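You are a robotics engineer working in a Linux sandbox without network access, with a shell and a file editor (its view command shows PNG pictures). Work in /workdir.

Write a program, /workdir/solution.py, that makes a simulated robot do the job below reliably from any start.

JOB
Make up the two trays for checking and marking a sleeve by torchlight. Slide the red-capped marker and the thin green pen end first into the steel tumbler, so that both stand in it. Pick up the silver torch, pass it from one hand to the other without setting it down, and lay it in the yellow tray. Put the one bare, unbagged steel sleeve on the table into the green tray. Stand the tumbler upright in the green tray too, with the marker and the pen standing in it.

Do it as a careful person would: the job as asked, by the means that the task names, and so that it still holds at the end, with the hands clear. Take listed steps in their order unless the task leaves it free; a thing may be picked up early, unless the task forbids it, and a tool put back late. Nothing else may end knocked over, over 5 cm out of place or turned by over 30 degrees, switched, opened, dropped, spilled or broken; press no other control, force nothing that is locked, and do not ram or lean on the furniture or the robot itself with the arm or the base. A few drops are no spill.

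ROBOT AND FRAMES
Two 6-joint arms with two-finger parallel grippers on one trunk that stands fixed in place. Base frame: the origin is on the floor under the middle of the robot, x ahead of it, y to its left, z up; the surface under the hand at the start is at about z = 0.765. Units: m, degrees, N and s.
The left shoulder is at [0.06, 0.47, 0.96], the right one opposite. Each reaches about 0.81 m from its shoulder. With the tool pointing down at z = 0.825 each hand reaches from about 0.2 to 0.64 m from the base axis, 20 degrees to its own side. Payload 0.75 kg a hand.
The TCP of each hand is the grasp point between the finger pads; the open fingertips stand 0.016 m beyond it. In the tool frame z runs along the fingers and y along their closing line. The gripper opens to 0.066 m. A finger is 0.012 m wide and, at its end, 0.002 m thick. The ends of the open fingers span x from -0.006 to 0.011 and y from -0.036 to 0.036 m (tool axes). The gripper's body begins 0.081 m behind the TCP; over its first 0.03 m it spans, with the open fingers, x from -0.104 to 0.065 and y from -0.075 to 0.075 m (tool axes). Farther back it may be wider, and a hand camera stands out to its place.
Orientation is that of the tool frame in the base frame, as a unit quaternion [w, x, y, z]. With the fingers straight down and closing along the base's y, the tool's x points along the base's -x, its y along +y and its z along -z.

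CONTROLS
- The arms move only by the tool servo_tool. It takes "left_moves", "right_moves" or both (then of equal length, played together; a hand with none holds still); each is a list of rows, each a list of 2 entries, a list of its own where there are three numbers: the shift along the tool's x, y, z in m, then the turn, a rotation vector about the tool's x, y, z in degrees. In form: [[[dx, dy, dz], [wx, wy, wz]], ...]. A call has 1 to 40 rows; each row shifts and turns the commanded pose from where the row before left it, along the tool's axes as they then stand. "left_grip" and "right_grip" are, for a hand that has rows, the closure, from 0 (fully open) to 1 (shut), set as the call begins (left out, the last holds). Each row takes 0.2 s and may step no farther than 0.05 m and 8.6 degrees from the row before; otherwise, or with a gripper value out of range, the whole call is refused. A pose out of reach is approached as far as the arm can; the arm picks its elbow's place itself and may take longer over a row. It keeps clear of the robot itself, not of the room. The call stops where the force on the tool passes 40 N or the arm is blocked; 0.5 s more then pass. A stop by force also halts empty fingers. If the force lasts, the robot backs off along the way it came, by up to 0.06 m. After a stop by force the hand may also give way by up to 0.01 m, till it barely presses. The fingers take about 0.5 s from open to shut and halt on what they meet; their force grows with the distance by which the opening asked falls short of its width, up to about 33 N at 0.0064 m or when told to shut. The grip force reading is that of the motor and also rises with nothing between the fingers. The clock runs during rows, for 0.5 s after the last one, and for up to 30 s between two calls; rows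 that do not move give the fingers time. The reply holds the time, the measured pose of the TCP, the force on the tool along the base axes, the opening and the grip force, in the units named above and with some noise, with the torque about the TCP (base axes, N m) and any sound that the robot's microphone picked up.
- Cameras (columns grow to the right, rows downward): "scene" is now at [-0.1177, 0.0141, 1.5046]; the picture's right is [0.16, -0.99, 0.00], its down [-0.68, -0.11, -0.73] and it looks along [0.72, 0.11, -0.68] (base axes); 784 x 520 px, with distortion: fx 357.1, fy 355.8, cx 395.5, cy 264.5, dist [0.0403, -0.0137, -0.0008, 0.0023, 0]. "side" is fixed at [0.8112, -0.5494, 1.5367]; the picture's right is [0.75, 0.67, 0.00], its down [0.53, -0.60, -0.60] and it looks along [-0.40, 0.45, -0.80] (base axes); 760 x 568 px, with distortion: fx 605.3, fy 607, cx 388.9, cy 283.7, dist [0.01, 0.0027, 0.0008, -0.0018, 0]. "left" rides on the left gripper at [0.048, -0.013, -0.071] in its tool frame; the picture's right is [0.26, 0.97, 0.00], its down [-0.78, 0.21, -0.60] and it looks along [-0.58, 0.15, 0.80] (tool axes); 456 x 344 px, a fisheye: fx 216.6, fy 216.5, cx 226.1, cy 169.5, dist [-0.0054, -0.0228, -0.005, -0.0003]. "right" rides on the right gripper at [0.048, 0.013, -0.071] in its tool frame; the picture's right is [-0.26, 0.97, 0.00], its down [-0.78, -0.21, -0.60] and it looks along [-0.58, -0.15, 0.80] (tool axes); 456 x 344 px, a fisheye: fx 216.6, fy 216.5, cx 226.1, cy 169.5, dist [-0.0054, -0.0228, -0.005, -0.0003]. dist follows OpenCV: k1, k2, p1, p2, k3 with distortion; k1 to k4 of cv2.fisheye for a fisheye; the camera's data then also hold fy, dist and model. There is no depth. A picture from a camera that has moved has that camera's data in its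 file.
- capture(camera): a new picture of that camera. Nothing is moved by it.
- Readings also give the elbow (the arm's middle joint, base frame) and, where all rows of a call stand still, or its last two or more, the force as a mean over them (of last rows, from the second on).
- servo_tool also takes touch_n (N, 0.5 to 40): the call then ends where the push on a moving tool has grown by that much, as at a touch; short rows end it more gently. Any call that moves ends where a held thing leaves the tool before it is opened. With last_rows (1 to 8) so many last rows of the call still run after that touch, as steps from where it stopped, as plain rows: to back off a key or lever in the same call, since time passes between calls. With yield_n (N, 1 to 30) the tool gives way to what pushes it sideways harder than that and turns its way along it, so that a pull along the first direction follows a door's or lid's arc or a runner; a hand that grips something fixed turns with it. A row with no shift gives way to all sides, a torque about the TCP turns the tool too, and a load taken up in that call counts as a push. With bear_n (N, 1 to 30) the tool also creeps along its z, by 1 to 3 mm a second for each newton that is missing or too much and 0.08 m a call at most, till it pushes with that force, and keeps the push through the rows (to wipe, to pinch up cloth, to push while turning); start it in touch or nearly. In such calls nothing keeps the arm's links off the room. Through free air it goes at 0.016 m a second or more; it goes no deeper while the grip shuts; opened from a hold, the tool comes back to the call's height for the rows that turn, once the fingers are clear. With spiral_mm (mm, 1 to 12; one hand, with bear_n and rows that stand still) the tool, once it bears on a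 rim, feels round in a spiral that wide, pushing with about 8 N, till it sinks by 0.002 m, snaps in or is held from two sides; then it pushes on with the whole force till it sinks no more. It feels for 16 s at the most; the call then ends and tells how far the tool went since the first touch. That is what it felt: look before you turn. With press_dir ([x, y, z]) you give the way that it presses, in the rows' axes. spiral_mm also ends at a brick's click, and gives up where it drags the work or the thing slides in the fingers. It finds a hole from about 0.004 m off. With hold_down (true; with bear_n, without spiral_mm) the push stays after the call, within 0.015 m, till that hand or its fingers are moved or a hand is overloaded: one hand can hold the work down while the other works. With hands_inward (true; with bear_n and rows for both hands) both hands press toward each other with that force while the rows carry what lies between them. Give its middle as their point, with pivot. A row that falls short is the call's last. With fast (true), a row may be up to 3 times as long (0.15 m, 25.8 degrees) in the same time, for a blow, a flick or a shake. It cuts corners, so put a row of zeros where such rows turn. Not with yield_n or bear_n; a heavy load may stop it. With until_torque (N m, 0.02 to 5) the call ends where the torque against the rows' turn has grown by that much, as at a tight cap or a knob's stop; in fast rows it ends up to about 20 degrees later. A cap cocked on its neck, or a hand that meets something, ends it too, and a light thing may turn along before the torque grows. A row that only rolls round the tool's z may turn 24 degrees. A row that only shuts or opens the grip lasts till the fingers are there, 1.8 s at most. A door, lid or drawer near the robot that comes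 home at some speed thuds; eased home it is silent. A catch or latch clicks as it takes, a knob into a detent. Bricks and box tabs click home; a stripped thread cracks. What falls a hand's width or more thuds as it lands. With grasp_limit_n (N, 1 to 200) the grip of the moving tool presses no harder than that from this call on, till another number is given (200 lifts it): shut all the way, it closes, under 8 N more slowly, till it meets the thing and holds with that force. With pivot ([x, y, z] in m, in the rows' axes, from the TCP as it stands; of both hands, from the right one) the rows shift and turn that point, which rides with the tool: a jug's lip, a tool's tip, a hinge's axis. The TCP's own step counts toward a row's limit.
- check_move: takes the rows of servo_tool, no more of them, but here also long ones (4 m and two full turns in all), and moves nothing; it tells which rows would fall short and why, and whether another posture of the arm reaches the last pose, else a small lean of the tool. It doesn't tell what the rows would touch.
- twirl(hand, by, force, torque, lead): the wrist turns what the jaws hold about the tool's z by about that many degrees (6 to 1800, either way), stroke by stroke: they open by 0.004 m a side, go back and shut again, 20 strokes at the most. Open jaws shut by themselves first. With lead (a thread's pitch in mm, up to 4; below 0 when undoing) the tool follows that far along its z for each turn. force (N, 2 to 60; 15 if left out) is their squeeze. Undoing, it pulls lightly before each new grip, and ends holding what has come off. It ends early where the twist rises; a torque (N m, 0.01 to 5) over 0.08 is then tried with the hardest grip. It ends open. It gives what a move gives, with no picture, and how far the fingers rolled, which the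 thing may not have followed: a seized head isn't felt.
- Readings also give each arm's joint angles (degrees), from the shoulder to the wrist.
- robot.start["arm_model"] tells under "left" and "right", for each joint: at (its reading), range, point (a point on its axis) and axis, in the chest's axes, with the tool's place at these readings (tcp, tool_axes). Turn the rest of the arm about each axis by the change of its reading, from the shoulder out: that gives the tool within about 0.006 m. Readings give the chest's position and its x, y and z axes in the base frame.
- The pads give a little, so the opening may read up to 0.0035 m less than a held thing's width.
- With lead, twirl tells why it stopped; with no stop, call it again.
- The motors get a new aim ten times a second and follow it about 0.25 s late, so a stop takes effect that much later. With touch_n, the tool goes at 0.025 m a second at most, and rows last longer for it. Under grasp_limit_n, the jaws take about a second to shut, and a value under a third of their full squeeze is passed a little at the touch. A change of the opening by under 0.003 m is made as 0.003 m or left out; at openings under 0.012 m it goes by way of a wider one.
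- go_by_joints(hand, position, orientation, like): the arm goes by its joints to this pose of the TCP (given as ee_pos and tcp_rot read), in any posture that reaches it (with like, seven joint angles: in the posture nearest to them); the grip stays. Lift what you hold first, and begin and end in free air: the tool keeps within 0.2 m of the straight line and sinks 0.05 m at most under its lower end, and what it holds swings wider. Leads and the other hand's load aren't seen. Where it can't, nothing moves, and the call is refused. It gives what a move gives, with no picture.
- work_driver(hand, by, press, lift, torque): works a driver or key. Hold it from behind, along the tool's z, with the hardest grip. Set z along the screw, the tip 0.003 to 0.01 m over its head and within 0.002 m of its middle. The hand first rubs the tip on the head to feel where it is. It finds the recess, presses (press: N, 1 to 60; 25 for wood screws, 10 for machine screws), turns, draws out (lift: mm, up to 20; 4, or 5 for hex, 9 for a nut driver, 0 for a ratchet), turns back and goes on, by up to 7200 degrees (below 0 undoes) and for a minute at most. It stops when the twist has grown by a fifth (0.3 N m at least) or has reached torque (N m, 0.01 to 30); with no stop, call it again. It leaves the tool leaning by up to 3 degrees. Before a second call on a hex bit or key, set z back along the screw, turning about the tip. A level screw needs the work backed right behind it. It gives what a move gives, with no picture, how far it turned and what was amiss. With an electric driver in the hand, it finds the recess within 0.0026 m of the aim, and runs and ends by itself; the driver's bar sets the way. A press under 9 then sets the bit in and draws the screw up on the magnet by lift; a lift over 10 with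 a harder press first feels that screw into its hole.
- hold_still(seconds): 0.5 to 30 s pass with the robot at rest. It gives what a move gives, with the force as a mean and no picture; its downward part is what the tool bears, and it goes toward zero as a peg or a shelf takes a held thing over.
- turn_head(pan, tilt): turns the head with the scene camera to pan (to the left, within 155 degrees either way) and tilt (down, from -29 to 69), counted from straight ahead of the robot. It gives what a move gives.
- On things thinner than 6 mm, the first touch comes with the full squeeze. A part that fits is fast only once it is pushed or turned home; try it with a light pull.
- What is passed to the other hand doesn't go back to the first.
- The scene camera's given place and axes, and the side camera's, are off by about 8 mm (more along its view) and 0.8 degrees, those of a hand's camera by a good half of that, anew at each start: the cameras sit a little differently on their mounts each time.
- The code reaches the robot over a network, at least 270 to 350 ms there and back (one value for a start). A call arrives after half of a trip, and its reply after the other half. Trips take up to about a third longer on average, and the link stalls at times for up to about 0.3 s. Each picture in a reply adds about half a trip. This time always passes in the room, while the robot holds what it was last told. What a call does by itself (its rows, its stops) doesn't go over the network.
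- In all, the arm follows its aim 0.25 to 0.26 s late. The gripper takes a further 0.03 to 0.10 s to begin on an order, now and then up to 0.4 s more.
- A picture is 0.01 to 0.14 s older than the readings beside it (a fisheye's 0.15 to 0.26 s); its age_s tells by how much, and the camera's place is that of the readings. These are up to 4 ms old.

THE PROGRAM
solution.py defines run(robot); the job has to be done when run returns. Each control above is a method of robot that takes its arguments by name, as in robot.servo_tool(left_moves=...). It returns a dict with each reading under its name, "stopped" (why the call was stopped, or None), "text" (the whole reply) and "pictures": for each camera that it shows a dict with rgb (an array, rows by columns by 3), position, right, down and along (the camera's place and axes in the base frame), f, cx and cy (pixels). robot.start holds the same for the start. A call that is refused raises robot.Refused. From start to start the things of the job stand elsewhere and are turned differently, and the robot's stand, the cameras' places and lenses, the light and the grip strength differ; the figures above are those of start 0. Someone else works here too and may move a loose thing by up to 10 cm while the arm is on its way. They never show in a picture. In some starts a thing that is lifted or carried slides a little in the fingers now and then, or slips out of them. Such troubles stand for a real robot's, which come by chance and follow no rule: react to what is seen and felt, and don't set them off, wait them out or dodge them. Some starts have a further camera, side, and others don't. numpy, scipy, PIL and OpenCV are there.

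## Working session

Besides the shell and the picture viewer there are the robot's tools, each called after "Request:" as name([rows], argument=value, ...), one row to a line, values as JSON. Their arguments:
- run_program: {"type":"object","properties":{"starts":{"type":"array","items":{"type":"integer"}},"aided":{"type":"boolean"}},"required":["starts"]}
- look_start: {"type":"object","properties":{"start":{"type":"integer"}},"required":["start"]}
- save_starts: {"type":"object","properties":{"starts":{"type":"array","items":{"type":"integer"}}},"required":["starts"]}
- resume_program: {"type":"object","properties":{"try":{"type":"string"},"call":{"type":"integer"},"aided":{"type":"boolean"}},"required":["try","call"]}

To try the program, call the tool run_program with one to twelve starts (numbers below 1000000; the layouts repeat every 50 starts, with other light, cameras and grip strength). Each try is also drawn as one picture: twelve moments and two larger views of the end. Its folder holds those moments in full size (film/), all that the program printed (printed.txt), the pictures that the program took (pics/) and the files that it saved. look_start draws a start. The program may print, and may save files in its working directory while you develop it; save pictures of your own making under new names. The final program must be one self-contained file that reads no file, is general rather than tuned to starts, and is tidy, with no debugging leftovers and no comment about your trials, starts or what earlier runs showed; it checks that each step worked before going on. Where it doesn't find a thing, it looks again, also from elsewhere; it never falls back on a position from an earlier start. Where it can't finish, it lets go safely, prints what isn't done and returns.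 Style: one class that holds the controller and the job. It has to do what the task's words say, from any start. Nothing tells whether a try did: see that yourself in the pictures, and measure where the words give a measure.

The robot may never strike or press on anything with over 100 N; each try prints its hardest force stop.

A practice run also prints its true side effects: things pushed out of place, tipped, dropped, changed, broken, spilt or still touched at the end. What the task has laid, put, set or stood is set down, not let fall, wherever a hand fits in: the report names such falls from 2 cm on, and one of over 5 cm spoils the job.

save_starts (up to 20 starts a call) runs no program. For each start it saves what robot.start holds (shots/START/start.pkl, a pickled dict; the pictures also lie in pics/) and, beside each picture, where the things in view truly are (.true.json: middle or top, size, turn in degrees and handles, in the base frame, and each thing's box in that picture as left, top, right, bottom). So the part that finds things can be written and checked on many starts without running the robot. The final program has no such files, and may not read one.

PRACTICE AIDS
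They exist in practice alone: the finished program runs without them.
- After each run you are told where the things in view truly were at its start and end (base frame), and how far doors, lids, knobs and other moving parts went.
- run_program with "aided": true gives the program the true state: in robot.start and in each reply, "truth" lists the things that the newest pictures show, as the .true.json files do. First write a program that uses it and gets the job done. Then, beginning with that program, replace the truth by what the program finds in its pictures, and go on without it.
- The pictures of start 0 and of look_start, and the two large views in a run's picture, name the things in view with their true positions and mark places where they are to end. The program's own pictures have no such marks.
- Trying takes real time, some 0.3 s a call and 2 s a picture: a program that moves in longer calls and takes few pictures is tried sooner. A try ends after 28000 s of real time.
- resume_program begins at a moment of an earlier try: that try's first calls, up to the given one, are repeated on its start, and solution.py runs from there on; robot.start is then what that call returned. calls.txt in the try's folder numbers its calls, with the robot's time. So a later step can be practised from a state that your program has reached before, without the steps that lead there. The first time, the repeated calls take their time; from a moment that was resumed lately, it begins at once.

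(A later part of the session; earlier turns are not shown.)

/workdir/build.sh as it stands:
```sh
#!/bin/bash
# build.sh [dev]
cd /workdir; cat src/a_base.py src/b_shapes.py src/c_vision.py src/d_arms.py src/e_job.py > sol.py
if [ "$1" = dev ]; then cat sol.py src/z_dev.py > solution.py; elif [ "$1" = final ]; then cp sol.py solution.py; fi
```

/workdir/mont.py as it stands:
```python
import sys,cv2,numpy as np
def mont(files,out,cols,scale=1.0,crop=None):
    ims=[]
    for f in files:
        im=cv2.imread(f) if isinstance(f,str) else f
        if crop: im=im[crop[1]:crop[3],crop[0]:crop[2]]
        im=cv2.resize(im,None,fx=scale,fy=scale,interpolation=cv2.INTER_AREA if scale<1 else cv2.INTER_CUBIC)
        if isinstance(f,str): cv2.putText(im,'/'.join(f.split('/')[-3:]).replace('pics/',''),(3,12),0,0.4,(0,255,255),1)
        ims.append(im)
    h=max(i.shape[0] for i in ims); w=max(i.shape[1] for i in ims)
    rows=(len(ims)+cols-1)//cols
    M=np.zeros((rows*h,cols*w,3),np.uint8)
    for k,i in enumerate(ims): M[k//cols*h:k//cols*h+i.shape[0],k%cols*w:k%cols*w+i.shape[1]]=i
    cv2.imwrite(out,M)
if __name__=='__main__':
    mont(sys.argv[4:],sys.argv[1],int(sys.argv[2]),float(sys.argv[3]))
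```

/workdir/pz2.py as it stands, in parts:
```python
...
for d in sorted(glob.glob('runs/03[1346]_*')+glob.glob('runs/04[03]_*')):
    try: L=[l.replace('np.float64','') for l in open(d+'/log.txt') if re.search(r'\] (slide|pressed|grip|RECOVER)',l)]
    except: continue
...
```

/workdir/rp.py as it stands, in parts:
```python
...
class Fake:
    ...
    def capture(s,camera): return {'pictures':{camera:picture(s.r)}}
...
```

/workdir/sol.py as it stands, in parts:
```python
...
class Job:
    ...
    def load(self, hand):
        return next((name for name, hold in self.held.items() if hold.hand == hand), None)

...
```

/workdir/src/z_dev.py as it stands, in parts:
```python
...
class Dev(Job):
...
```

View /workdir/runs/048_start429/film.png

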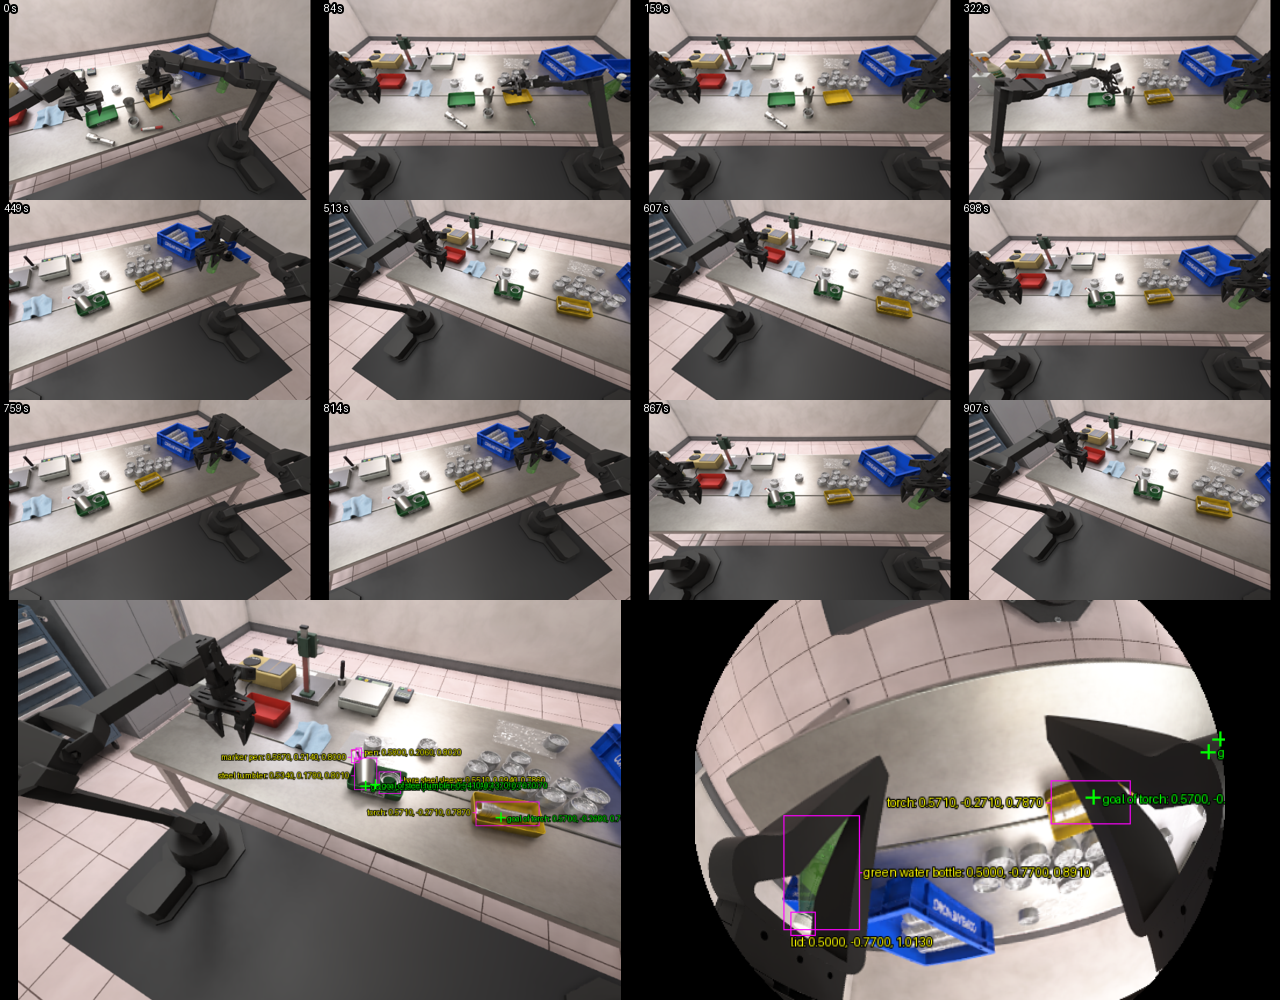

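```bash
cd /workdir && cat > /tmp/m.py <<'E'
import glob,cv2,sys,json
sys.path.insert(0,'/workdir')
from mont import mont
ims=[]
def add(s,ns):
    for n in ns:
        f=glob.glob(f'runs/048_start{s}/pics/{n:03d}_*.png')[0]; im=cv2.imread(f)
        if 'scene' in f: im=im[190:310,290:450]
        im=cv2.resize(im,(380,286),interpolation=cv2.INTER_AREA if 'scene' not in f else cv2.INTER_CUBIC)
        p=json.load(open(f[:-3]+'json'))['position']
        cv2.putText(im,f'{s} {f.split("/")[-1][:-4]} {[round(x,2) for x in p]}',(4,16),0,0.5,(0,255,255),2); ims.append(im)
add(429,[161,167,170,177,179])
add(411,[183,185,187,189,194])
add(447,[160,163,166,168,174])
add(407,[182,184,191,193,202])
mont(ims,'v/a.png',5)
E
python3 /tmp/m.py; grep -n "TIPPED_TUMBLER" src/*.py
```

```text
src/b_shapes.py:153:TIPPED_TUMBLER = shape(
src/e_job.py:89:        return TIPPED_TUMBLER if self.is_tipped(name) else SHAPES[name]
src/e_job.py:284:            lying = self.best_fit(view, name, TIPPED_TUMBLER.sought)
src/z_dev.py:73:            F=[f for form,at,f in FITS if form is SHAPES[n] or form is SHAPES[n].sought or n=='tumbler' and (form is TIPPED_TUMBLER or form is TIPPED_TUMBLER.sought)]
```

View /workdir/v/a.png

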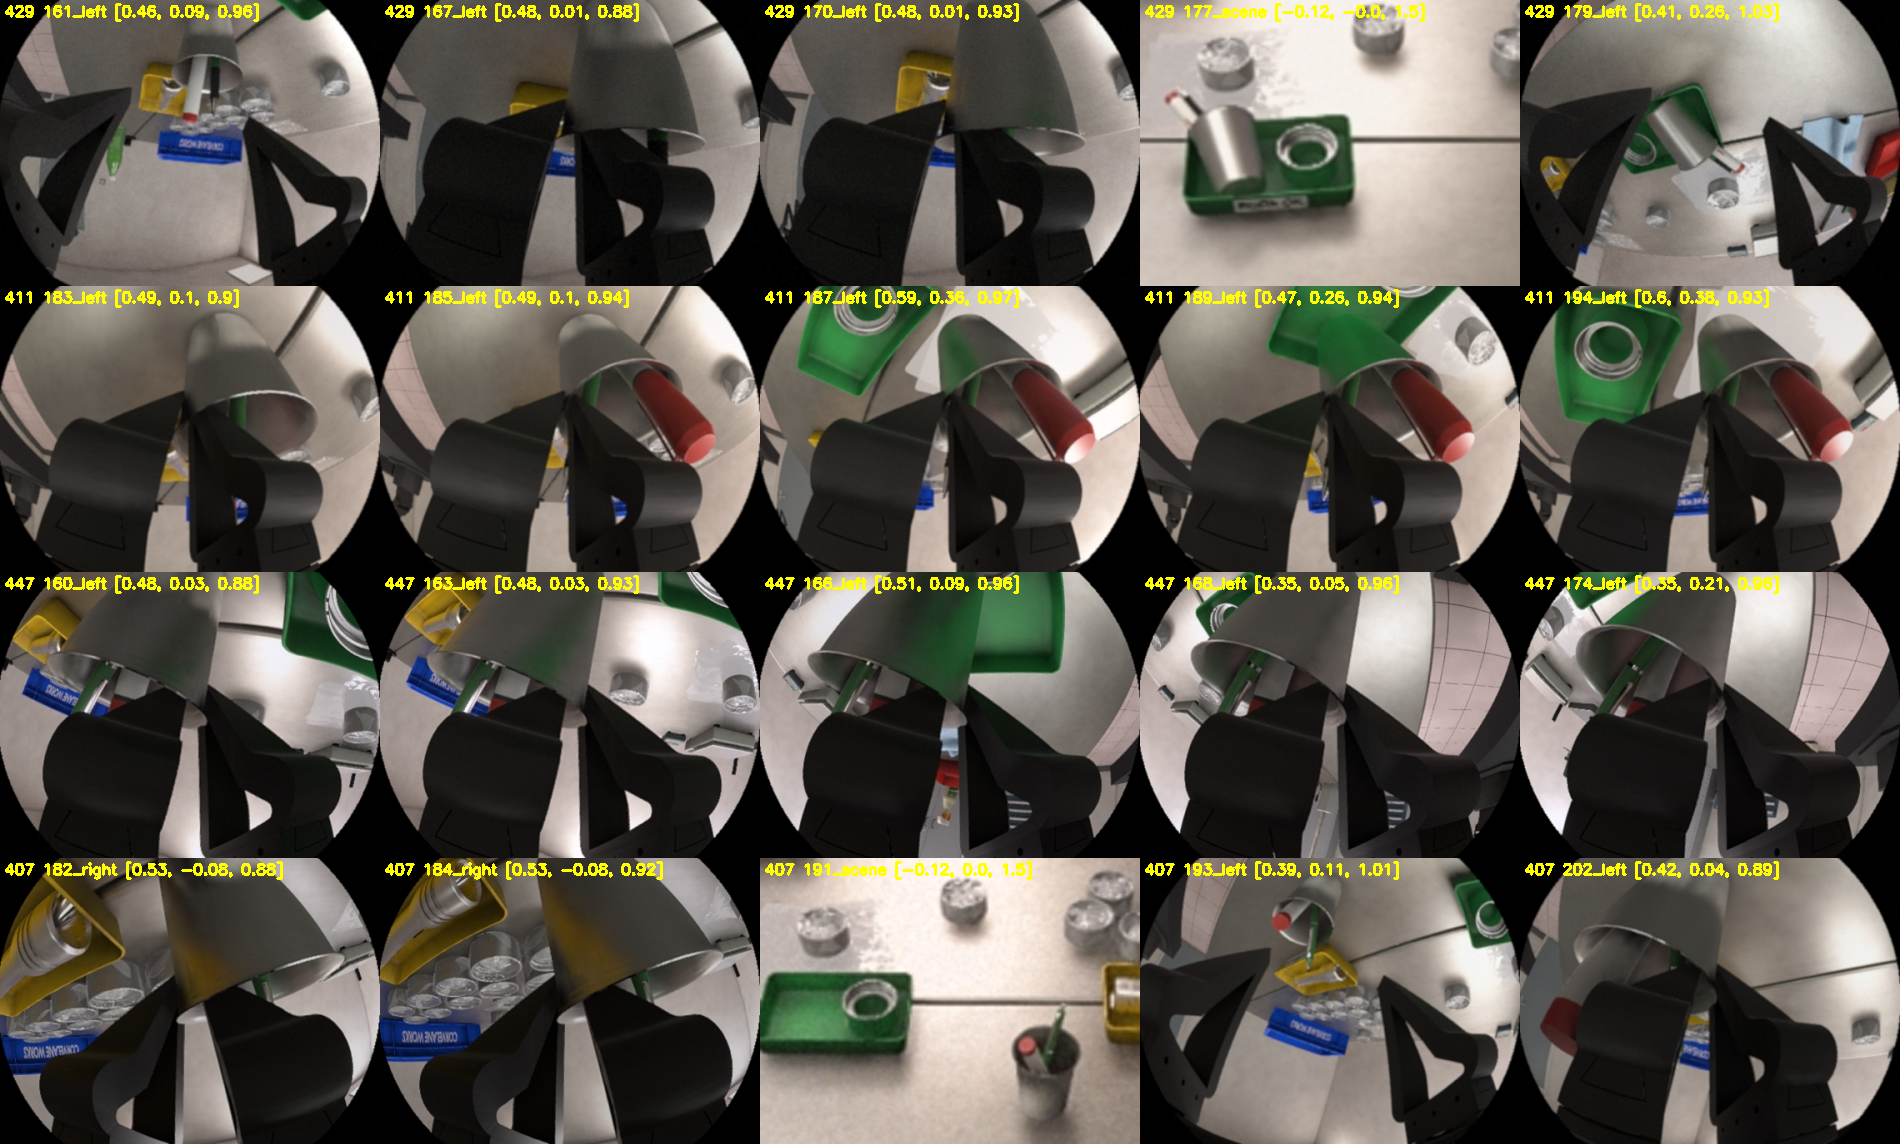

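```bash
cd /workdir && sed -n 78,135p src/e_job.py; sed -n 232,322p src/e_job.py; sed -n 150,162p src/b_shapes.py; grep -n "def note_missed" -A12 src/e_job.py;  grep -n "def note_dropped" -A22 src/e_job.py; ./build.sh dev; cat >> solution.py <<'E'
_adv=Dev.advance
def _a(s,name):
    s.torch_taker='right'
    s.cnt=getattr(s,'cnt',0)+1
    if s.cnt>2: raise SystemExit
    return _adv(s,name)
Dev.advance=_a
E
```

```text
    def opening(self, hand):
        return self.reading[f"{hand}_grip_width"]

    def load(self, hand):
        return next((name for name, hold in self.held.items() if hold.hand == hand), None)

    def is_tipped(self, name):
        return name == "tumbler" and self.tipped

    def form(self, name):
        return TIPPED_TUMBLER if self.is_tipped(name) else SHAPES[name]

    def known(self):
        placed = {*self.resting, *self.held}
        return [name for name in SHAPES if name in placed or name in self.standing and "tumbler" in placed]

    def tray_under(self, point):
        return next((tray for tray in TRAYS if tray in self.resting
                     and (abs(carry(inverse(self.pose_of(tray)), point[None])[0, :2]) < TRAY_FOOT).all()), None)

    def beside_trays(self, y):
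        """How far to the side of both trays these places are; zero as long as a tray is not found."""
        right, left = sorted(self.state[self.part[tray][1]] for tray in TRAYS)
        return np.maximum(right - y, y - left) * self.resting.issuperset(TRAYS)

    def pose_of(self, name):
        if name in self.held:
            return self.tool(self.held[name].hand) @ self.held[name].pose
        if name in self.standing:
            return self.pose_of("tumbler") @ self.standing[name]
        x, y, yaw = self.state[self.part[name]]
        raised = name not in TRAYS and self.tray_under(vec(x, y, TABLE)) is not None
        return resting(self.form(name), x, y, yaw, TABLE + TRAY_FLOOR * raised)

    def skin(self, name):
        """Points on a thing and on all that stands in it, in its own frame."""
        contents = [carry(at, SHAPES[pen].skin) for pen, at in self.standing.items() if name == "tumbler"]
        return np.vstack([SHAPES[name].skin, *contents])

    def height(self, name):
        """How far the lowest point of a thing is above the table."""
        return carry(self.pose_of(name), SHAPES[name].skin)[:, 2].min() - TABLE

    def note_resting(self, name, at, doubt):
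        """Start a thing's place afresh, within doubt metres of that pose."""
        if name == "tumbler":
            self.tipped = bool(at[2, 2] < 0.5)
            self.standing = {} if self.tipped else self.standing
        part, heading = self.part[name], at[:2, 2 if self.form(name).period == 360 else 0]
        self.state[part] = *at[:2, 3], np.arctan2(heading[1], heading[0])
        self.cov[part], self.cov[:, part] = 0, 0
        self.cov[part, part] = np.array([doubt, doubt, 10 * doubt]) ** 2
        self.resting.add(name)

    def note_dropped(self, hand):
        """What the hand held has slipped out: it is expected under where it was."""
        name = self.load(hand)
                hide(view, carry(self.tool(hand), HAND_BODY))
        view.clear = view.free
        return view

    def sight(self, view, name, leeway=1.0, least=0.5):
        """Fit a thing near its known place, at rest or in the other hand, and let the filter learn from it."""
        at, form, hold = self.pose_of(name), self.form(name), self.held.get(name)
        link = -self.link(view, view.camera, at[:3, 3])
        if hold:
            link += self.link(view, hold.hand, at[:3, 3])
        else:
            link[[0, 1, 5], self.part[name]] = 1
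        depth = 0.012 * (at[:3, 3] - view.pose[:3, 3])
        doubt = link @ self.cov @ link.T + np.diag(((2.5 if hold else 1) * MODEL_ERROR) ** 2)
        doubt[:3, :3] += np.outer(depth, depth)
        found = fit(view, form, at, leeway * np.linalg.cholesky(doubt).T, 0.25 if hold else least)
        if found.score < form.sure or found.strain > 4.5:
            return False
        gain = self.cov @ link.T @ np.linalg.inv(np.eye(6) + found.info @ doubt)
        self.state += gain @ found.pull
        self.cov -= gain @ found.info @ link @ self.cov
        self.cov = (self.cov + self.cov.T) / 2
        self.aim(view)
        return True

    def best_fit(self, view, name, form):
        """The best sure fit of a shape on the table, as far as the view shows it well, or only around the
        thing's known place; or None. The steel things beyond STORE_X are stock."""
        like_stock = name == "sleeve" or name == "tumbler" and name not in self.resting
        step, farthest = 0.008 + 0.004 * (name in TRAYS), STORE_X if like_stock else WORK_X[1]
        x, y = grid(np.arange(WORK_X[0], farthest, step), np.arange(*WORK_Y, step))
        points = vec(x, y, TABLE + 0.012)
        near = np.linalg.norm(points - view.pose[:3, 3], axis=1) < (0.42 if view.camera in HANDS else 1.3)
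        if name in self.resting:
            near &= np.linalg.norm((points - self.pose_of(name)[:3, 3])[:, :2], axis=1) < 0.13
        near &= promising(view, form, points) & (self.beside_trays(y) < SEARCH_SIDE)
        yaws = np.arange(0, form.period, 12) * DEG if form.period else self.state[self.part[name][2:]]
        place, yaw = grid(np.flatnonzero(near), yaws)
        least = 0.85 if name == "tumbler" else 0.65
        fits = search(view, form, resting(form, x[place], y[place], yaw), step, least) if near.any() else []
        for found, missed in itertools.product(fits, self.missed[name]):
            found.score -= 0.08 * (np.linalg.norm(found.pose[:3, 3] - missed) < 0.035)
        fits = [found for found in fits
                if found.share > least - 0.1 and found.score > form.sure and found.pose[0, 3] > WORK_X[0]]
        return max(fits, key=lambda found: found.score, default=None)

    def discover(self, view, name):
        """Search the view for a thing. A tumbler that has been moved or has fallen may lie on its side;
        as a standing one looks much like a lying one, that has to fit far better."""
        self.uncover(view, name, searching=True)
        found = self.best_fit(view, name, SHAPES[name] if name == "tumbler" and self.standing else SHAPES[name].sought)
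        if name == "tumbler" and name in self.resting | self.fallen and (self.tipped or view.camera not in HANDS):
            lying = self.best_fit(view, name, TIPPED_TUMBLER.sought)
            found = lying if not found or lying and lying.score > found.score + 0.27 else found
        if not found:
            return False
        self.standing.pop(name, None)
        self.note_resting(name, found.pose, 0.02)
        return self.sight(view, name, 0.1)

    def fit_held(self, view, name, seat, play, least):
        """Fit a held thing near that seat in the tool's frame, with that play about the tool's origin."""
        tool = self.tool(self.held[name].hand)
        spread = np.kron(np.eye(2), tool[:3, :3].T) * np.reshape(play, (6, 1))
        spread[:, :3] += np.cross(spread[:, 3:], tool[:3, :3] @ seat[:3, 3])
        found = fit(view, self.form(name), tool @ seat, spread, least)
        return Record(seat=inverse(tool) @ found.pose, score=found.score * (found.strain < 4.5), strain=found.strain)

    def sight_held(self, view, name):
        """Fit a thing in the fingers. It may have slid or swung there; if by much, that has to show clearly.
        A round wall that is gripped aslant tends to turn into line with the fingers."""
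        hold, least = self.held[name], max(0.9 * self.share(view, name), 0.25)
        settled, slipped = (self.fit_held(view, name, hold.seat, play, least) for play in hold.grasps.play)
        slant = np.arctan2(hold.seat[0, 2], -hold.seat[2, 2]) * (hold.grasps.play is WALL_PLAY)
        for swing in np.linspace(0, slant, 1 + round(abs(slant) / (6 * DEG)))[1:]:
            turned = self.fit_held(view, name, pose(0 * UP, about_y(swing)) @ hold.seat, WALL_PLAY[0], least)
            turned.score -= 0.02 + 0.17 * abs(swing)
            settled = max(settled, turned, key=lambda found: found.score)
        sure = SHAPES[name].sure if name in PENS else 0.3
        slipped.score -= 0.08 + (0.05 if settled.score > sure else 0.015) * slipped.strain ** 2
        found = max(settled, slipped, key=lambda found: found.score)
        hold.seen = found.score > sure
        if hold.seen:
            hold.pose = found.seat
        return hold.seen

    def has_swung(self, name):
        """Look with the head whether a rod has swung about the pads, too far for the camera of its hand."""
        hold, view = self.held[name], self.take_view("scene")
        seats = pose(0 * UP, about_y(np.arange(10) * 36 * DEG)) @ hold.seat
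        fits = [self.fit_held(view, name, seat, SWING_PLAY, 0.7) for seat in seats]
        walls=[(-0.071, SOLID, 0.003), (-0.06, SOLID, 0.0055), (0.053, SOLID, 0.005), (0.071, SOLID, 0.001)],
        lie=(0.005, 0.0), cue=(GREEN, 0.015), sure=(0.3, 0.33)),
}
TIPPED_TUMBLER = shape(
    [ring(TUMBLER_HEIGHT, 0.037, 32, "rim"), ring(0.001, 0.026, 24, "rim", -1, slope=0.11)],
    flank((0.004, 0.027), (0.080, 0.033), 18), telling=spots(axial(0.01, 0.06, 3), STEEL, -0.3),
    walls=TUMBLER_WALLS, lie=(0.0268, 5.9 * DEG), cue=(BUSY, 0.04), sure=(0.45, 0.57))
# Stretches of the pens, about 6 mm each: place on the axis, tint and weight (below zero if the tint has ended).
STRIPES = {
    "marker": np.vstack([vec(np.linspace(0.024, 0.065, 8), RED, 1), vec((-0.065, -0.061), RED, 1.5),
                         vec(np.linspace(-0.055, 0.016, 12), BRIGHT, 0.6),
                         vec((-0.08, -0.05, -0.04, 0.0, 0.01, 0.08, 0.09), RED, -0.7)]),
    "pen": np.vstack([vec(np.linspace(-0.058, 0.017, 14), GREEN, 1), vec(np.linspace(0.023, 0.050, 6), DARK, 0.8),
143:    def note_missed(self, name):
144-        """A close look has not found a thing at its place."""
145-        if name in self.resting:
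146-            self.missed[name].append(self.pose_of(name)[:3, 3])
147-            self.resting.remove(name)
148-
149-    def is_in(self, name, goal):
150-        """Whether all of a thing that is lower than the rim of that tray or tumbler is inside it."""
151-        skin = carry(inverse(self.pose_of(goal)) @ self.pose_of(name), SHAPES[name].skin)
152-        low = skin[skin[:, 2] < SHAPES[goal].walls[-1, 0] - 0.01, :2]
153-        return bool(np.all(abs(low) < np.add(TRAY_RIM, 0.003) if goal in TRAYS else np.hypot(*low.T) < 0.042))
154-
155-    def is_done(self, name):
133:    def note_dropped(self, hand):
134-        """What the hand held has slipped out: it is expected under where it was."""
135-        name = self.load(hand)
136-        if name:
137-            if self.height(name) > 0.02:
138-                self.fallen.add(name)
139-            self.note_resting(name, self.pose_of(name), 0.005)
140-            del self.held[name]
141-            self.stir()
142-
143-    def note_missed(self, name):
144-        """A close look has not found a thing at its place."""
145-        if name in self.resting:
146-            self.missed[name].append(self.pose_of(name)[:3, 3])
147-            self.resting.remove(name)
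148-
149-    def is_in(self, name, goal):
150-        """Whether all of a thing that is lower than the rim of that tray or tumbler is inside it."""
151-        skin = carry(inverse(self.pose_of(goal)) @ self.pose_of(name), SHAPES[name].skin)
152-        low = skin[skin[:, 2] < SHAPES[goal].walls[-1, 0] - 0.01, :2]
153-        return bool(np.all(abs(low) < np.add(TRAY_RIM, 0.003) if goal in TRAYS else np.hypot(*low.T) < 0.042))
154-
155-    def is_done(self, name):
```

Request:
resume_program(try="048_start429", call=146, aided=true)

```text
start 429: the program ran to its end; ended at 356 s after 0 calls; force stops 0; side effects: tumbler tipped; tumbler was dropped, not set down; steel tumbler was let fall 9 cm into its place; picture: runs/049_start429/film.png
truly, at the start (base frame, m): marker pen middle [0.342, -0.144, 0.774], turned -102.0 degrees; tumbler top [0.543, -0.051, 0.769], turned -126.0 degrees; pen middle [0.398, -0.321, 0.77], turned 11.0 degrees; torch middle [0.363, 0.155, 0.787], turned 54.0 degrees; yellow sample tray top [0.562, -0.259, 0.767], turned 99.0 degrees; bare steel sleeve middle [0.421, -0.047, 0.782], turned 163.0 degrees; green bore-ok tray top [0.541, 0.137, 0.767], turned -84.0 degrees; steel tumbler middle [0.543, -0.051, 0.814], turned -126.0 degrees; green bore-ok tray middle [0.541, 0.137, 0.782], turned -84.0 degrees; yellow sample tray middle [0.562, -0.259, 0.782], turned 99.0 degrees
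truly, at the end (base frame, m): marker pen middle [0.567, 0.214, 0.8], turned -137.0 degrees; tumbler top [0.492, 0.163, 0.796], turned 137.0 degrees; pen middle [0.58, 0.206, 0.802], turned 43.0 degrees; torch middle [0.571, -0.271, 0.787], turned 104.0 degrees; yellow sample tray top [0.57, -0.268, 0.767], turned 99.0 degrees; bare steel sleeve middle [0.551, 0.094, 0.786], turned -134.0 degrees; green bore-ok tray top [0.541, 0.137, 0.767], turned -84.0 degrees; steel tumbler middle [0.534, 0.178, 0.801], turned 137.0 degrees; lid middle [0.5, -0.77, 1.013], turned 90.0 degrees; green water bottle middle [0.5, -0.77, 0.891], turned 90.0 degrees
Traceback (most recent call last):
  File "solution.py", line 1922, in run
    try: j.run()
         ~~~~~^^
  File "solution.py", line 1814, in run
    self.calibrate(hand)
    ~~~~~~~~~~~~~~^^^^^^
  File "solution.py", line 913, in calibrate
    view = analyse(self.robot.start["pictures"][hand])
                   ~~~~~~~~~~~~~~~~~~~~~~~~~~~~^^^^^^
KeyError: 'left'
```

```bash
cd /workdir && cat > /tmp/tail_resume.py <<'E'
_adv=Dev.advance
def _a(s,name):
    s.torch_taker='right'
    s.cnt=getattr(s,'cnt',0)+1
    if s.cnt>LIMIT: raise SystemExit
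    return _adv(s,name)
Dev.advance=_a
_cal=Dev.calibrate
def _c(s,hand):
    s.robot.start={**s.robot.start,'pictures':s.robot.capture(camera=hand)['pictures']}
    s.fallen.add('tumbler'); s.torch_taker='right'
    return _cal(s,hand)
Dev.calibrate=_c
Dev.draw_in=lambda s,h:None
E
./build.sh dev; (cat /tmp/tail_resume.py; echo LIMIT=1) >> solution.py; sed -n 375,442p src/e_job.py; sed -n 722,775p src/e_job.py
```

```text
                    seen.add(name)
                elif share > 0.8 or name in wanted:
                    missing.append(name)
            elif name in wanted and name not in (*self.held, *PENS):
                missing.append(name)
        seen.update([name for name in missing if self.discover(view, name)])
        for name in PENS:
            if name not in (*self.resting, *self.held):
                stands = "tumbler" in seen and not self.tipped and self.sight_standing(view, name)
                if name in wanted and self.discover(view, name) or stands:
                    seen.add(name)
        return seen

    def share(self, view, name):
        at = self.pose_of(name)
        if view.camera in HANDS and np.linalg.norm(at[:3, 3] - view.pose[:3, 3]) > 0.42:
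            return 0
        return agreement(view, self.form(name), at[None])[1][0]

    def last_look(self, name, goal):
        """See once more how a thing sits in the fingers. Gives whether its goal is in place or out of sight."""
        if self.held[name].hand in self.blind:
            return name in self.look(self.held[name].hand)
        view = self.take_view(self.held[name].hand)
        self.uncover(view, name)
        if not self.sight_held(view, name):
            raise Setback(f"the {name} is not seen in the fingers")
        self.uncover(view, goal)
        return self.share(view, goal) < 0.25 or self.sight(view, goal, least=0.25)

    def inspect(self, hand, name, near, *also):
        """Look at a thing from a pose that differs from near no more than a good view needs, and
        from a second one if it or the things also wanted do not show; a standing pen is seen best
        from the side. Gives the names of what is seen."""
        lens, load, steps = self.robot.start["pictures"][hand], self.load(hand), np.arange(-3, 4) * 0.04
        pitches = (-20, -10, 0, 10, 20) if load == "tumbler" else (-20, 0, 20, 40)
        x, y, z, pitch = grid(steps, steps, steps[1:-1], DEG * np.array(pitches))
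        poses = shifted(near, vec(x, y, z)) @ pose(0 * UP, about_y(pitch))
        blank = Record(lens=lens, pose=self.mount[hand], free=lens_mask(lens))
        for side in (-1, 1):
            hide(blank, finger_points(side, self.opening(hand)), 8)
        if load:
            hide(blank, carry(self.held[load].pose, self.skin(load)), 8)
        eyes, at = poses @ self.mount[hand], self.pose_of(name)
        points, bearings = carry(inverse(eyes) @ at, self.skin(name)), unit((eyes - at)[:, :2, 3])
        hidden = 1 - sample(blank.free, pixels(lens, points)).mean(1)
        far = np.maximum(np.linalg.norm(points.mean(1), axis=1) - 0.27, 0)
        arm = joint_cost(self.angles(hand, poses))
        costs = 8 * np.sqrt(x * x + y * y + z * z) + 1.2 * abs(pitch) + 10 * far
        costs += 0.3 * arm + IMPOSSIBLE * (arm > IMPOSSIBLE)
        for pen in map(self.pose_of, {*also} & {*self.standing}):
            costs += 10 * (unit((eyes - pen)[:, :3, 3] - 0.04 * UP) @ pen[:3, 2]) ** 2
        if load and name in TRAYS:
            costs += 2 * hidden + 10 * np.maximum(hidden - 0.4, 0) + 15 * np.maximum(z, 0)
        else:
            costs += 6 * hidden
        seen = set()
        for _ in range(2):
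            best, _ = cheapest(costs, lambda some: self.passing_cost(hand, poses[some]), 40)
            if best is None or {name, *also} <= seen:
                break
            self.travel(hand, poses[best])
            seen |= self.look(hand, name, *also)
            costs += 4 * (np.linalg.norm((poses - poses[best])[:, :3, 3], axis=1) < 0.09)
            costs += 2 * (bearings @ bearings[best] > 0.85)
        return seen

    def overlook(self, name):
        if best is None:
            return None
        grip, target = np.unravel_index(best, costs.shape)
        return Record(hand=hand, cost=cost, grip=grip, end=tools[grip, target], rise=targets.rise)

    def detour(self, hand, poses):
        """A small cost for being far from the arm's present posture, so that plans stay put."""
        return 0.25 * np.abs(self.angles(hand, poses) - self.posture(hand)).sum(-1)

    def plan_pick(self, hand, name, goal):
        """The best grasp of a thing from which the hand can also set it down at the goal, or None.
        A tipped tumbler is taken by its wall only if its narrow part is out of reach."""
        usual = TAKE_OVER if name in self.held else (SHIFTING if goal == MIDDLE else GRASPS)[name]
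        righting = self.is_tipped(name) and self.plan_grasp(hand, name, goal, RIGHTING)
        return righting or self.plan_grasp(hand, name, goal, usual)

    def plan_grasp(self, hand, name, goal, grasps):
        grips = grasps.poses
        if name in self.held:
            facing = inverse(self.held[name].pose)[:2, 2]
            grips = pose(0 * UP, about_z(np.arctan2(facing[1], facing[0]))) @ grips
        ends = self.pose_of(name) @ grips
        stations = np.stack([backed(ends, by) for by in (0.07, 0.05, 0.03, 0.012, 0)] + [shifted(ends, 0.05 * UP)], 1)
        costs = grasps.cost + self.reach_cost(hand, stations, name) + self.detour(hand, ends) + 3 * (hand in self.blind)
        for place in self.blocked[name]:
            costs += 3 * (np.linalg.norm(grips[:, :3, 3] - place, axis=1) < 0.025)
        for pen, at in self.standing.items() if name == "tumbler" else ():
            between_pads = carry(grips, FINGER_CORNERS * (1, 0, 1))
            costs += pinch_cost(np.maximum(distance(pen, at, between_pads).min(1), 0), 0.022)
        some = np.flatnonzero(costs < IMPOSSIBLE)
        if len(some):
            costs[some] += pinch_cost(self.hand_room(hand, stations[some, :-1], grasps.gap[some, None]).min(1), 0.012)
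        some = np.argsort(costs)[:min(120, (costs < IMPOSSIBLE).sum())]
        if not len(some):
            return None
        put = self.plan_put(hand, name, goal, grips[some], grasps.gap[some], costs[some]) \
            if goal != OTHER_HAND else Record(grip=0, cost=costs[some[0]])
        if put is None:
            return None
        best = some[put.grip]
        return Record(hand=hand, name=name, goal=goal, cost=put.cost, end=ends[best], grip=grips[best],
                      gap=grasps.gap[best], grasps=grasps)

    def plan_carry(self, name, goal, hands):
        """The best pick by any of these hands, or None."""
        plans = [self.plan_pick(hand, name, goal) for hand in hands]
        return min(filter(None, plans), key=lambda plan: plan.cost, default=None)

    def plan_step(self, name):
        """The next pick for a thing: straight to its goal, or, if that is awkward, first to where
        both hands reach it. For a pen that lies there already, the tumbler is brought nearer. None if there is none."""
        goal, hands, carriers = GOALS[name], HANDS, HANDS
        if name == "torch" and self.torch_taker:
            hands = carriers = [self.torch_taker]
```

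Request:
resume_program(try="048_start429", call=146, aided=true)

```text
start 429: the program ran to its end; ended at 489 s after 38 calls; force stops 0; side effects: tumbler tipped; tumbler was dropped, not set down; steel tumbler was let fall 9 cm into its place; picture: runs/050_start429/film.png
truly, at the start (base frame, m): marker pen middle [0.342, -0.144, 0.774], turned -102.0 degrees; tumbler top [0.543, -0.051, 0.769], turned -126.0 degrees; pen middle [0.398, -0.321, 0.77], turned 11.0 degrees; torch middle [0.363, 0.155, 0.787], turned 54.0 degrees; yellow sample tray top [0.562, -0.259, 0.767], turned 99.0 degrees; bare steel sleeve middle [0.421, -0.047, 0.782], turned 163.0 degrees; green bore-ok tray top [0.541, 0.137, 0.767], turned -84.0 degrees; steel tumbler middle [0.543, -0.051, 0.814], turned -126.0 degrees; green bore-ok tray middle [0.541, 0.137, 0.782], turned -84.0 degrees; yellow sample tray middle [0.562, -0.259, 0.782], turned 99.0 degrees
truly, at the end (base frame, m): marker pen middle [0.567, 0.214, 0.8], turned -137.0 degrees; tumbler top [0.492, 0.163, 0.796], turned 137.0 degrees; pen middle [0.58, 0.206, 0.802], turned 43.0 degrees; torch middle [0.571, -0.271, 0.787], turned 104.0 degrees; yellow sample tray top [0.57, -0.268, 0.767], turned 99.0 degrees; bare steel sleeve middle [0.551, 0.094, 0.786], turned -134.0 degrees; green bore-ok tray top [0.541, 0.137, 0.767], turned -84.0 degrees; steel tumbler middle [0.534, 0.178, 0.801], turned 137.0 degrees; green water bottle middle [0.5, -0.77, 0.891], turned 90.0 degrees; bagged steel sleeve middle [0.69, -0.475, 0.783], turned 53.0 degrees; yellow sample tray middle [0.57, -0.268, 0.782], turned 99.0 degrees; bagged steel sleeve middle [0.703, -0.395, 0.783], turned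 34.0 degrees; bagged steel sleeve middle [0.753, -0.515, 0.783], turned -113.0 degrees; bagged steel sleeve middle [0.713, -0.315, 0.783], turned 112.0 degrees; bagged steel sleeve middle [0.768, -0.438, 0.783], turned 81.0 degrees; bagged steel sleeve middle [0.775, -0.355, 0.783], turned -129.0 degrees
```

```bash
cd /workdir; grep -E 'LOOK|tumbler|RECOVER|plan|=====' runs/050_start429/log.txt | sed -e 's/np.float64//g; s/, /,/g; s/  */ /g' | cut -c1-190 | head -60; ls runs/050_start429 | tr '\n' ' '; sed -n 352,376p src/e_job.py; sed -n 1,60p src/b_shapes.py | grep -n "def shape" -A22; grep -n '"tumbler": shape' -A8 src/b_shapes.py
```

```text
[3] LOOK scene ('green tray','yellow tray') d [-0.5,-0.1,1.0] e [0.0,-0.4,0.0]
[3] tumbler MISS [(0.34,1.0,0.5),(0.52,1.0,1.0),(0.5,1.0,0.9),(0.52,1.0,0.5)] 
[4] LOOK scene ('tumbler','torch') d [-0.4,-0.1,0.5] e [0.0,-0.5,0.0]
[4] tumbler MISS [(0.2,0.54,1.0),(0.52,1.0,1.2),(0.5,0.59,0.5),(0.38,0.69,1.4)] 
[6] LOOK scene ('tumbler','torch') d [0.8,-0.0,0.7] e [0.0,-0.3,-0.0]
[6] tumbler MISS [(0.25,0.57,0.8),(0.49,0.62,0.6),(0.47,1.0,0.7),(0.39,1.0,0.9)] 
[8] LOOK scene ('tumbler','marker') d [1.5,-0.1,0.8] e [0.1,-0.3,0.1]
[8] tumbler MISS [(0.23,1.0,0.5),(0.5,0.71,0.2),(0.45,0.55,0.5),(0.39,1.0,0.7)] 
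[10] LOOK left ('tumbler','marker') d [0.0,-0.0,0.0] e [0.0,0.0,0.0]
[10] tumbler MISS [(0.21,1.0,1.2),(0.21,1.0,1.2),(0.21,1.0,1.5),(0.19,1.0,0.5)] 
[12] LOOK left ('tumbler','marker') d [0.0,0.0,0.0] e [0.0,0.0,0.0]
[12] tumbler MISS [(0.22,0.62,0.3),(0.23,0.62,3.1),(0.14,0.41,0.7),(0.12,1.0,0.5)] 
[15] LOOK right ('tumbler','marker') d [0.0,0.0,0.0] e [-0.0,0.0,0.0]
[15] tumbler MISS [(0.2,1.0,0.9),(0.21,1.0,1.1),(0.21,1.0,0.9),(0.2,1.0,0.6)] 
[17] LOOK right ('tumbler','marker') d [-0.1,-0.1,-0.3] e [0.1,-2.5,2.0]
[17] tumbler MISS [(0.21,0.32,0.2),(0.2,0.67,0.2),(0.2,0.56,0.5),(0.2,0.54,0.4)] 
[19] LOOK right ('tumbler','marker') d [-0.2,-0.2,-0.7] e [-1.0,-2.3,1.9]
[19] tumbler MISS [(0.2,0.52,0.4),(0.23,1.0,1.0),(0.13,1.0,0.7),(0.23,1.0,2.5)] 
[19] ===== marker 180 50 430.1
[22] LOOK scene ('marker','tumbler') d [2.2,-0.4,1.0] e [0.0,-0.3,-0.1]
[22] tumbler MISS [(0.26,0.56,0.8),(0.53,1.0,0.6),(0.46,0.6,0.4),(0.39,0.7,0.9)] 
[23] LOOK scene ('tumbler','marker') d [2.0,-0.3,0.5] e [0.0,-0.3,-0.1]
[23] tumbler MISS [(0.27,0.52,1.1),(0.47,0.6,0.4),(0.45,1.0,0.6),(0.53,1.0,0.6)] 
[25] LOOK scene ('tumbler','marker') d [3.1,-0.2,1.8] e [0.0,-0.2,-0.1]
[25] tumbler MISS [(0.33,1.0,0.6),(0.47,0.62,0.5),(0.45,1.0,0.4),(0.32,0.47,0.0)] 
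[27] LOOK scene ('tumbler','marker') d [4.7,-0.7,2.7] e [0.1,-0.1,-0.1]
[27] tumbler MISS [(0.25,1.0,1.2),(0.51,0.61,0.3),(0.45,1.0,0.1),(0.25,0.6,1.4)] 
[29] LOOK left ('tumbler','marker') d [0.0,-0.0,0.0] e [-0.0,0.0,0.0]
[29] tumbler MISS [(0.21,1.0,1.2),(0.22,0.97,1.0),(0.22,1.0,0.6),(0.2,1.0,0.2)] 
[31] LOOK left ('tumbler','marker') d [0.0,0.0,0.0] e [-0.0,-0.0,0.0]
[31] tumbler MISS [(0.18,0.6,0.5),(0.19,0.61,2.7),(0.18,1.0,0.9),(0.09,1.0,0.4)] 
[34] LOOK right ('tumbler','marker') d [0.1,-0.2,-0.9] e [1.3,-2.0,1.8]
[34] tumbler MISS [(0.19,1.0,0.9),(0.2,1.0,0.3),(0.19,1.0,1.5),(0.19,1.0,0.4)] 
[36] LOOK right ('tumbler','marker') d [-0.3,0.1,-0.4] e [0.1,-2.7,2.0]
[36] tumbler MISS [(0.19,0.52,0.2),(0.2,0.39,0.4),(0.19,0.73,0.2),(0.2,0.61,0.5)] 
[38] LOOK right ('tumbler','marker') d [-0.4,0.0,-0.7] e [-1.2,-2.4,1.9]
[38] tumbler MISS [(0.22,0.52,1.2),(0.24,1.0,0.4),(0.21,1.0,1.4),(0.18,0.54,2.9)] 
calls.txt film film.png log.txt o003_scene.jpg o004_scene.jpg o006_scene.jpg o008_scene.jpg o010_left.jpg o012_left.jpg o015_right.jpg o017_right.jpg o019_right.jpg o022_scene.jpg o023_scene.jpg o025_scene.jpg o027_scene.jpg o029_left.jpg o031_left.jpg o034_right.jpg o036_right.jpg o038_right.jpg pics printed.txt rec.pkl solution.py 
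    def look(self, camera, *wanted):
        """Take a picture and better the places of all that it shows. Gives the names of what is seen.
        A blind hand has to trust what the other cameras have seen; the head looks at its load."""
        if camera in self.blind:
            for name in self.held:
                view = self.take_view("scene")
                self.uncover(view, name)
                self.sight(view, name)
            return {*wanted, *self.held} & {*self.known()}
        view, seen, missing = self.take_view(camera), set(), []
        for name, hold in self.held.items():
            self.uncover(view, name)
            if self.sight_held(view, name) if hold.hand == camera else name in wanted and self.sight(view, name):
                seen.add(name)
        for name in SHAPES:
            if name in self.resting:
                if name in wanted:
                    self.cov[self.part[name], self.part[name]] += np.array([0.003, 0.003, 0.03]) ** 2
                self.uncover(view, name)
                share = self.share(view, name)
                may_lie = name == "tumbler" and name in self.fallen and camera not in HANDS
                if share > 0.35 and not may_lie and self.sight(view, name):
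                    seen.add(name)
                elif share > 0.8 or name in wanted:
58:def shape(fixed, flanks=(), tinted=(), telling=(), walls=((0, 0, 0), (0, 0, 0)), lie=None, period=360,
59-          cue=None, sure=(0.6, 0.6)):
60-    """telling: spots that only serve to tell the thing from others. walls: rows of z, inner and outer
118:    "tumbler": shape(
119-        [ring(TUMBLER_HEIGHT, 0.037, 44, "rim"), ring(0.002, 0.026, 20, "end", -1, slope=0.11)],
120-        flank((0.004, 0.027), (0.080, 0.033), 9),
121-        spots(0.026 * circle(10) + TUMBLER_HEIGHT * UP, STEEL, -0.15),
122-        spots(0.02 * circle(6) + 0.04 * UP, BUSY, -0.3),
123-        walls=TUMBLER_WALLS, period=0, cue=(BUSY, 0.045), sure=(0.35, 0.4)),
124-    "torch": shape(
125-        [ring(-0.083, 0.013, 14, "end", -1), ring(-0.063, 0.0145, 10, "band"), ring(0.054, 0.0215, 10, "band"),
126-         ring(0.063, 0.022, 14, "band"), ring(0.082, 0.022, 18, "rim")] + switch_edges(),
```

```bash
cd /workdir && cat rp.py | head -30; sed -n 60,82p src/b_shapes.py; grep -n "^def search" -A26 src/c_vision.py; grep -n "def take_view" -A12 src/e_job.py; grep -n "def uncover" -A22 src/e_job.py
```

```text
"""replay helpers"""
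from ev0 import *
import sol,os,types
class Unp(pickle.Unpickler): pass
def runs(pat): return sorted(d for p in pat.split(',') for d in glob.glob(f'runs/{p}*') if os.path.exists(d+'/rec.pkl'))
def recs(d):
    R=pickle.load(open(d+'/rec.pkl','rb')); F=sorted(f for f in glob.glob(d+'/pics/*.png') if '/000_' not in f); F.sort(key=lambda f:int(f.split('/')[-1].split('_')[0]))
    C=[int(l.split()[0]) for l in open(d+'/calls.txt') if l.strip().endswith('capture')]; F=dict(zip(C,F))
    for r in R:
        f=F[r['n']]
        assert r['camera'] in f,(r['n'],f); r['file']=f; r['run']=d[5:]
    return R
def picture(r): return dict(r['pic'],rgb=cv2.imread(r['file'])[...,::-1].copy())
def true_pose(n,t,like=None):
    c=np.array(t['centre'])
    if n in PENS:
        if c[2]<0.78: return resting(SHAPES[n],*c[:2],t['yaw']*DEG)
        return None
    if n=='torch': return resting(SHAPES[n],*c[:2],t['yaw']*DEG,TABLE+.002*(c[2]>9)) if c[2]<.79 else None
    h=SHAPES[n].walls[-1,0]/2
    return resting(SHAPES[n],*c[:2],t['yaw']*DEG,TABLE if c[2]-h<.7665 else c[2]-h) if c[2]-h<.772 and t['tilt']<5 else None
class Fake:
    Refused=Exception
    def __init__(s,r): s.r=r; s.start=pickle.loads(r['before']).get('reading') or pickle.load(open('shots/0/start.pkl','rb'))
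    def capture(s,camera): return {'pictures':{camera:picture(s.r)}}
def job_at(r,cls=Job):
    j=cls(Fake(r))
    for k,v in pickle.loads(r['before']).items(): setattr(j,k,v)
    return j

    """telling: spots that only serve to tell the thing from others. walls: rows of z, inner and outer
    radius. lie: height of the origin and pitch of the axis, for a thing that lies. period: the turn
    after which it looks the same. cue: a tint that shows within so far of its origin.
    sure: the agreements from which on it counts as seen, at its known place and in a search."""
    walls = np.array(walls, float)
    heights = np.linspace(walls[0, 0], walls[-1, 0], 2 + int(np.ptp(walls[:, 0]) / 0.012))
    around = circle(8 if walls[0, 1] == SOLID else 16)
    skin = np.vstack([np.interp(z, walls[:, 0], walls[:, 2]) * around + z * UP for z in heights])
    rest = np.eye(4) if lie is None else pose(lie[0] * UP, about_y(np.pi / 2 - lie[1]))
    marked = dict(fixed=np.vstack(fixed), flanks=np.reshape(flanks, (-1, 5)), rest=rest, period=period, cue=cue)
    sought = Record(**marked, spots=np.reshape([*tinted, *telling], (-1, 5)), sure=sure[1])
    return Record(**marked, spots=np.reshape(tinted, (-1, 5)), sure=sure[0], sought=sought, walls=walls, skin=skin)


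def tray_shape(tint):
    fixed, tinted = [], []
    for axis, sign in itertools.product((0, 1), (-1, 1)):
        out, run = sign * np.eye(3)[axis], np.eye(3)[1 - axis]
        wall = out - UP * (TRAY_RIM[axis] - TRAY_FOOT[axis]) / TRAY_HEIGHT
        for half, z, face in ((TRAY_RIM, TRAY_HEIGHT, UP), (TRAY_FOOT, 0.0, -UP)):
            steps = np.linspace(-1, 1, (12, 20)[axis])[:, None] * (half[1 - axis] - 0.014)
            fixed.append(edges(half[axis] * out + steps * run + z * UP, run, wall, face, out + face, 0, tint))
        for gap, weight in ((-0.012, 0.08), (0.012, -0.08)):
215:def search(view, form, poses, step, least, count=6):
216-    """The best fits, the best first, among poses of a resting thing on a grid of that step."""
217-    size = pixel_size(view, poses[:, :3, 3].mean(0))
218-    score, _ = agreement(view, form, poses, int(np.clip(round(step / size / 2), 1, 4)), least)
219-    spread = np.diag([step, step, 0.5 * size, 0, 0, 0.12 * (form.period > 0)])
220-    fits = []
221-    while len(fits) < count and score.max() > 0:
222-        best = poses[score.argmax()]
223-        fits.append(fit(view, form, best, spread, least))
224-        near = np.linalg.norm(poses[:, :3, 3] - best[:3, 3], axis=1) < 2.5 * step
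225-        score[near & (poses[:, :3, 2] @ best[:3, 2] > 0.8)] = -1
226-    return sorted(fits, key=lambda found: -found.score)
222:    def take_view(self, camera):
223-        view = analyse(self.robot.capture(camera=camera)["pictures"][camera])
224-        view.camera = camera
225-        for hand in HANDS:
226-            self.drift(hand)
227-        self.aim(view)
228-        for hand in HANDS:
229-            for side, sections in itertools.product((-1, 1), (np.s_[:32], np.s_[28:])):
230-                hide(view, carry(self.tool(hand), finger_points(side, self.opening(hand))[sections]))
231-            if hand != camera:
232-                hide(view, carry(self.tool(hand), HAND_BODY))
233-        view.clear = view.free
234-        return view
206:    def uncover(self, view, name, searching=False):
207-        """Mark the part of the view in which neither hands nor nearer things hide this thing.
208-        A search leaves out all other things but the trays; that for the green pen, the green tray too."""
209-        def away(thing):
210-            return np.linalg.norm(carry(self.pose_of(thing), SHAPES[thing].skin).mean(0) - view.pose[:3, 3])
211-
212-        placed = {*self.resting, *self.held}
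213-        view.free = view.clear.copy()
214-        for thing in placed - {name, *TRAYS}:
215-            if searching or away(thing) < away(name) + 0.1 * (name in TRAYS):
216-                hide(view, carry(self.pose_of(thing), self.skin(thing) if thing in self.held else SHAPES[thing].skin))
217-        if searching and name in self.standing:
218-            hide(view, carry(self.pose_of("tumbler"), np.vstack([0.06 * circle(12) + z * UP for z in (0.1, 0.145)])))
219-        if name == "pen" and name not in self.held and "green tray" in placed:
220-            hide(view, carry(self.pose_of("green tray"), SHAPES["green tray"].skin))
221-
222-    def take_view(self, camera):
223-        view = analyse(self.robot.capture(camera=camera)["pictures"][camera])
224-        view.camera = camera
225-        for hand in HANDS:
226-            self.drift(hand)
227-        self.aim(view)
228-        for hand in HANDS:
```

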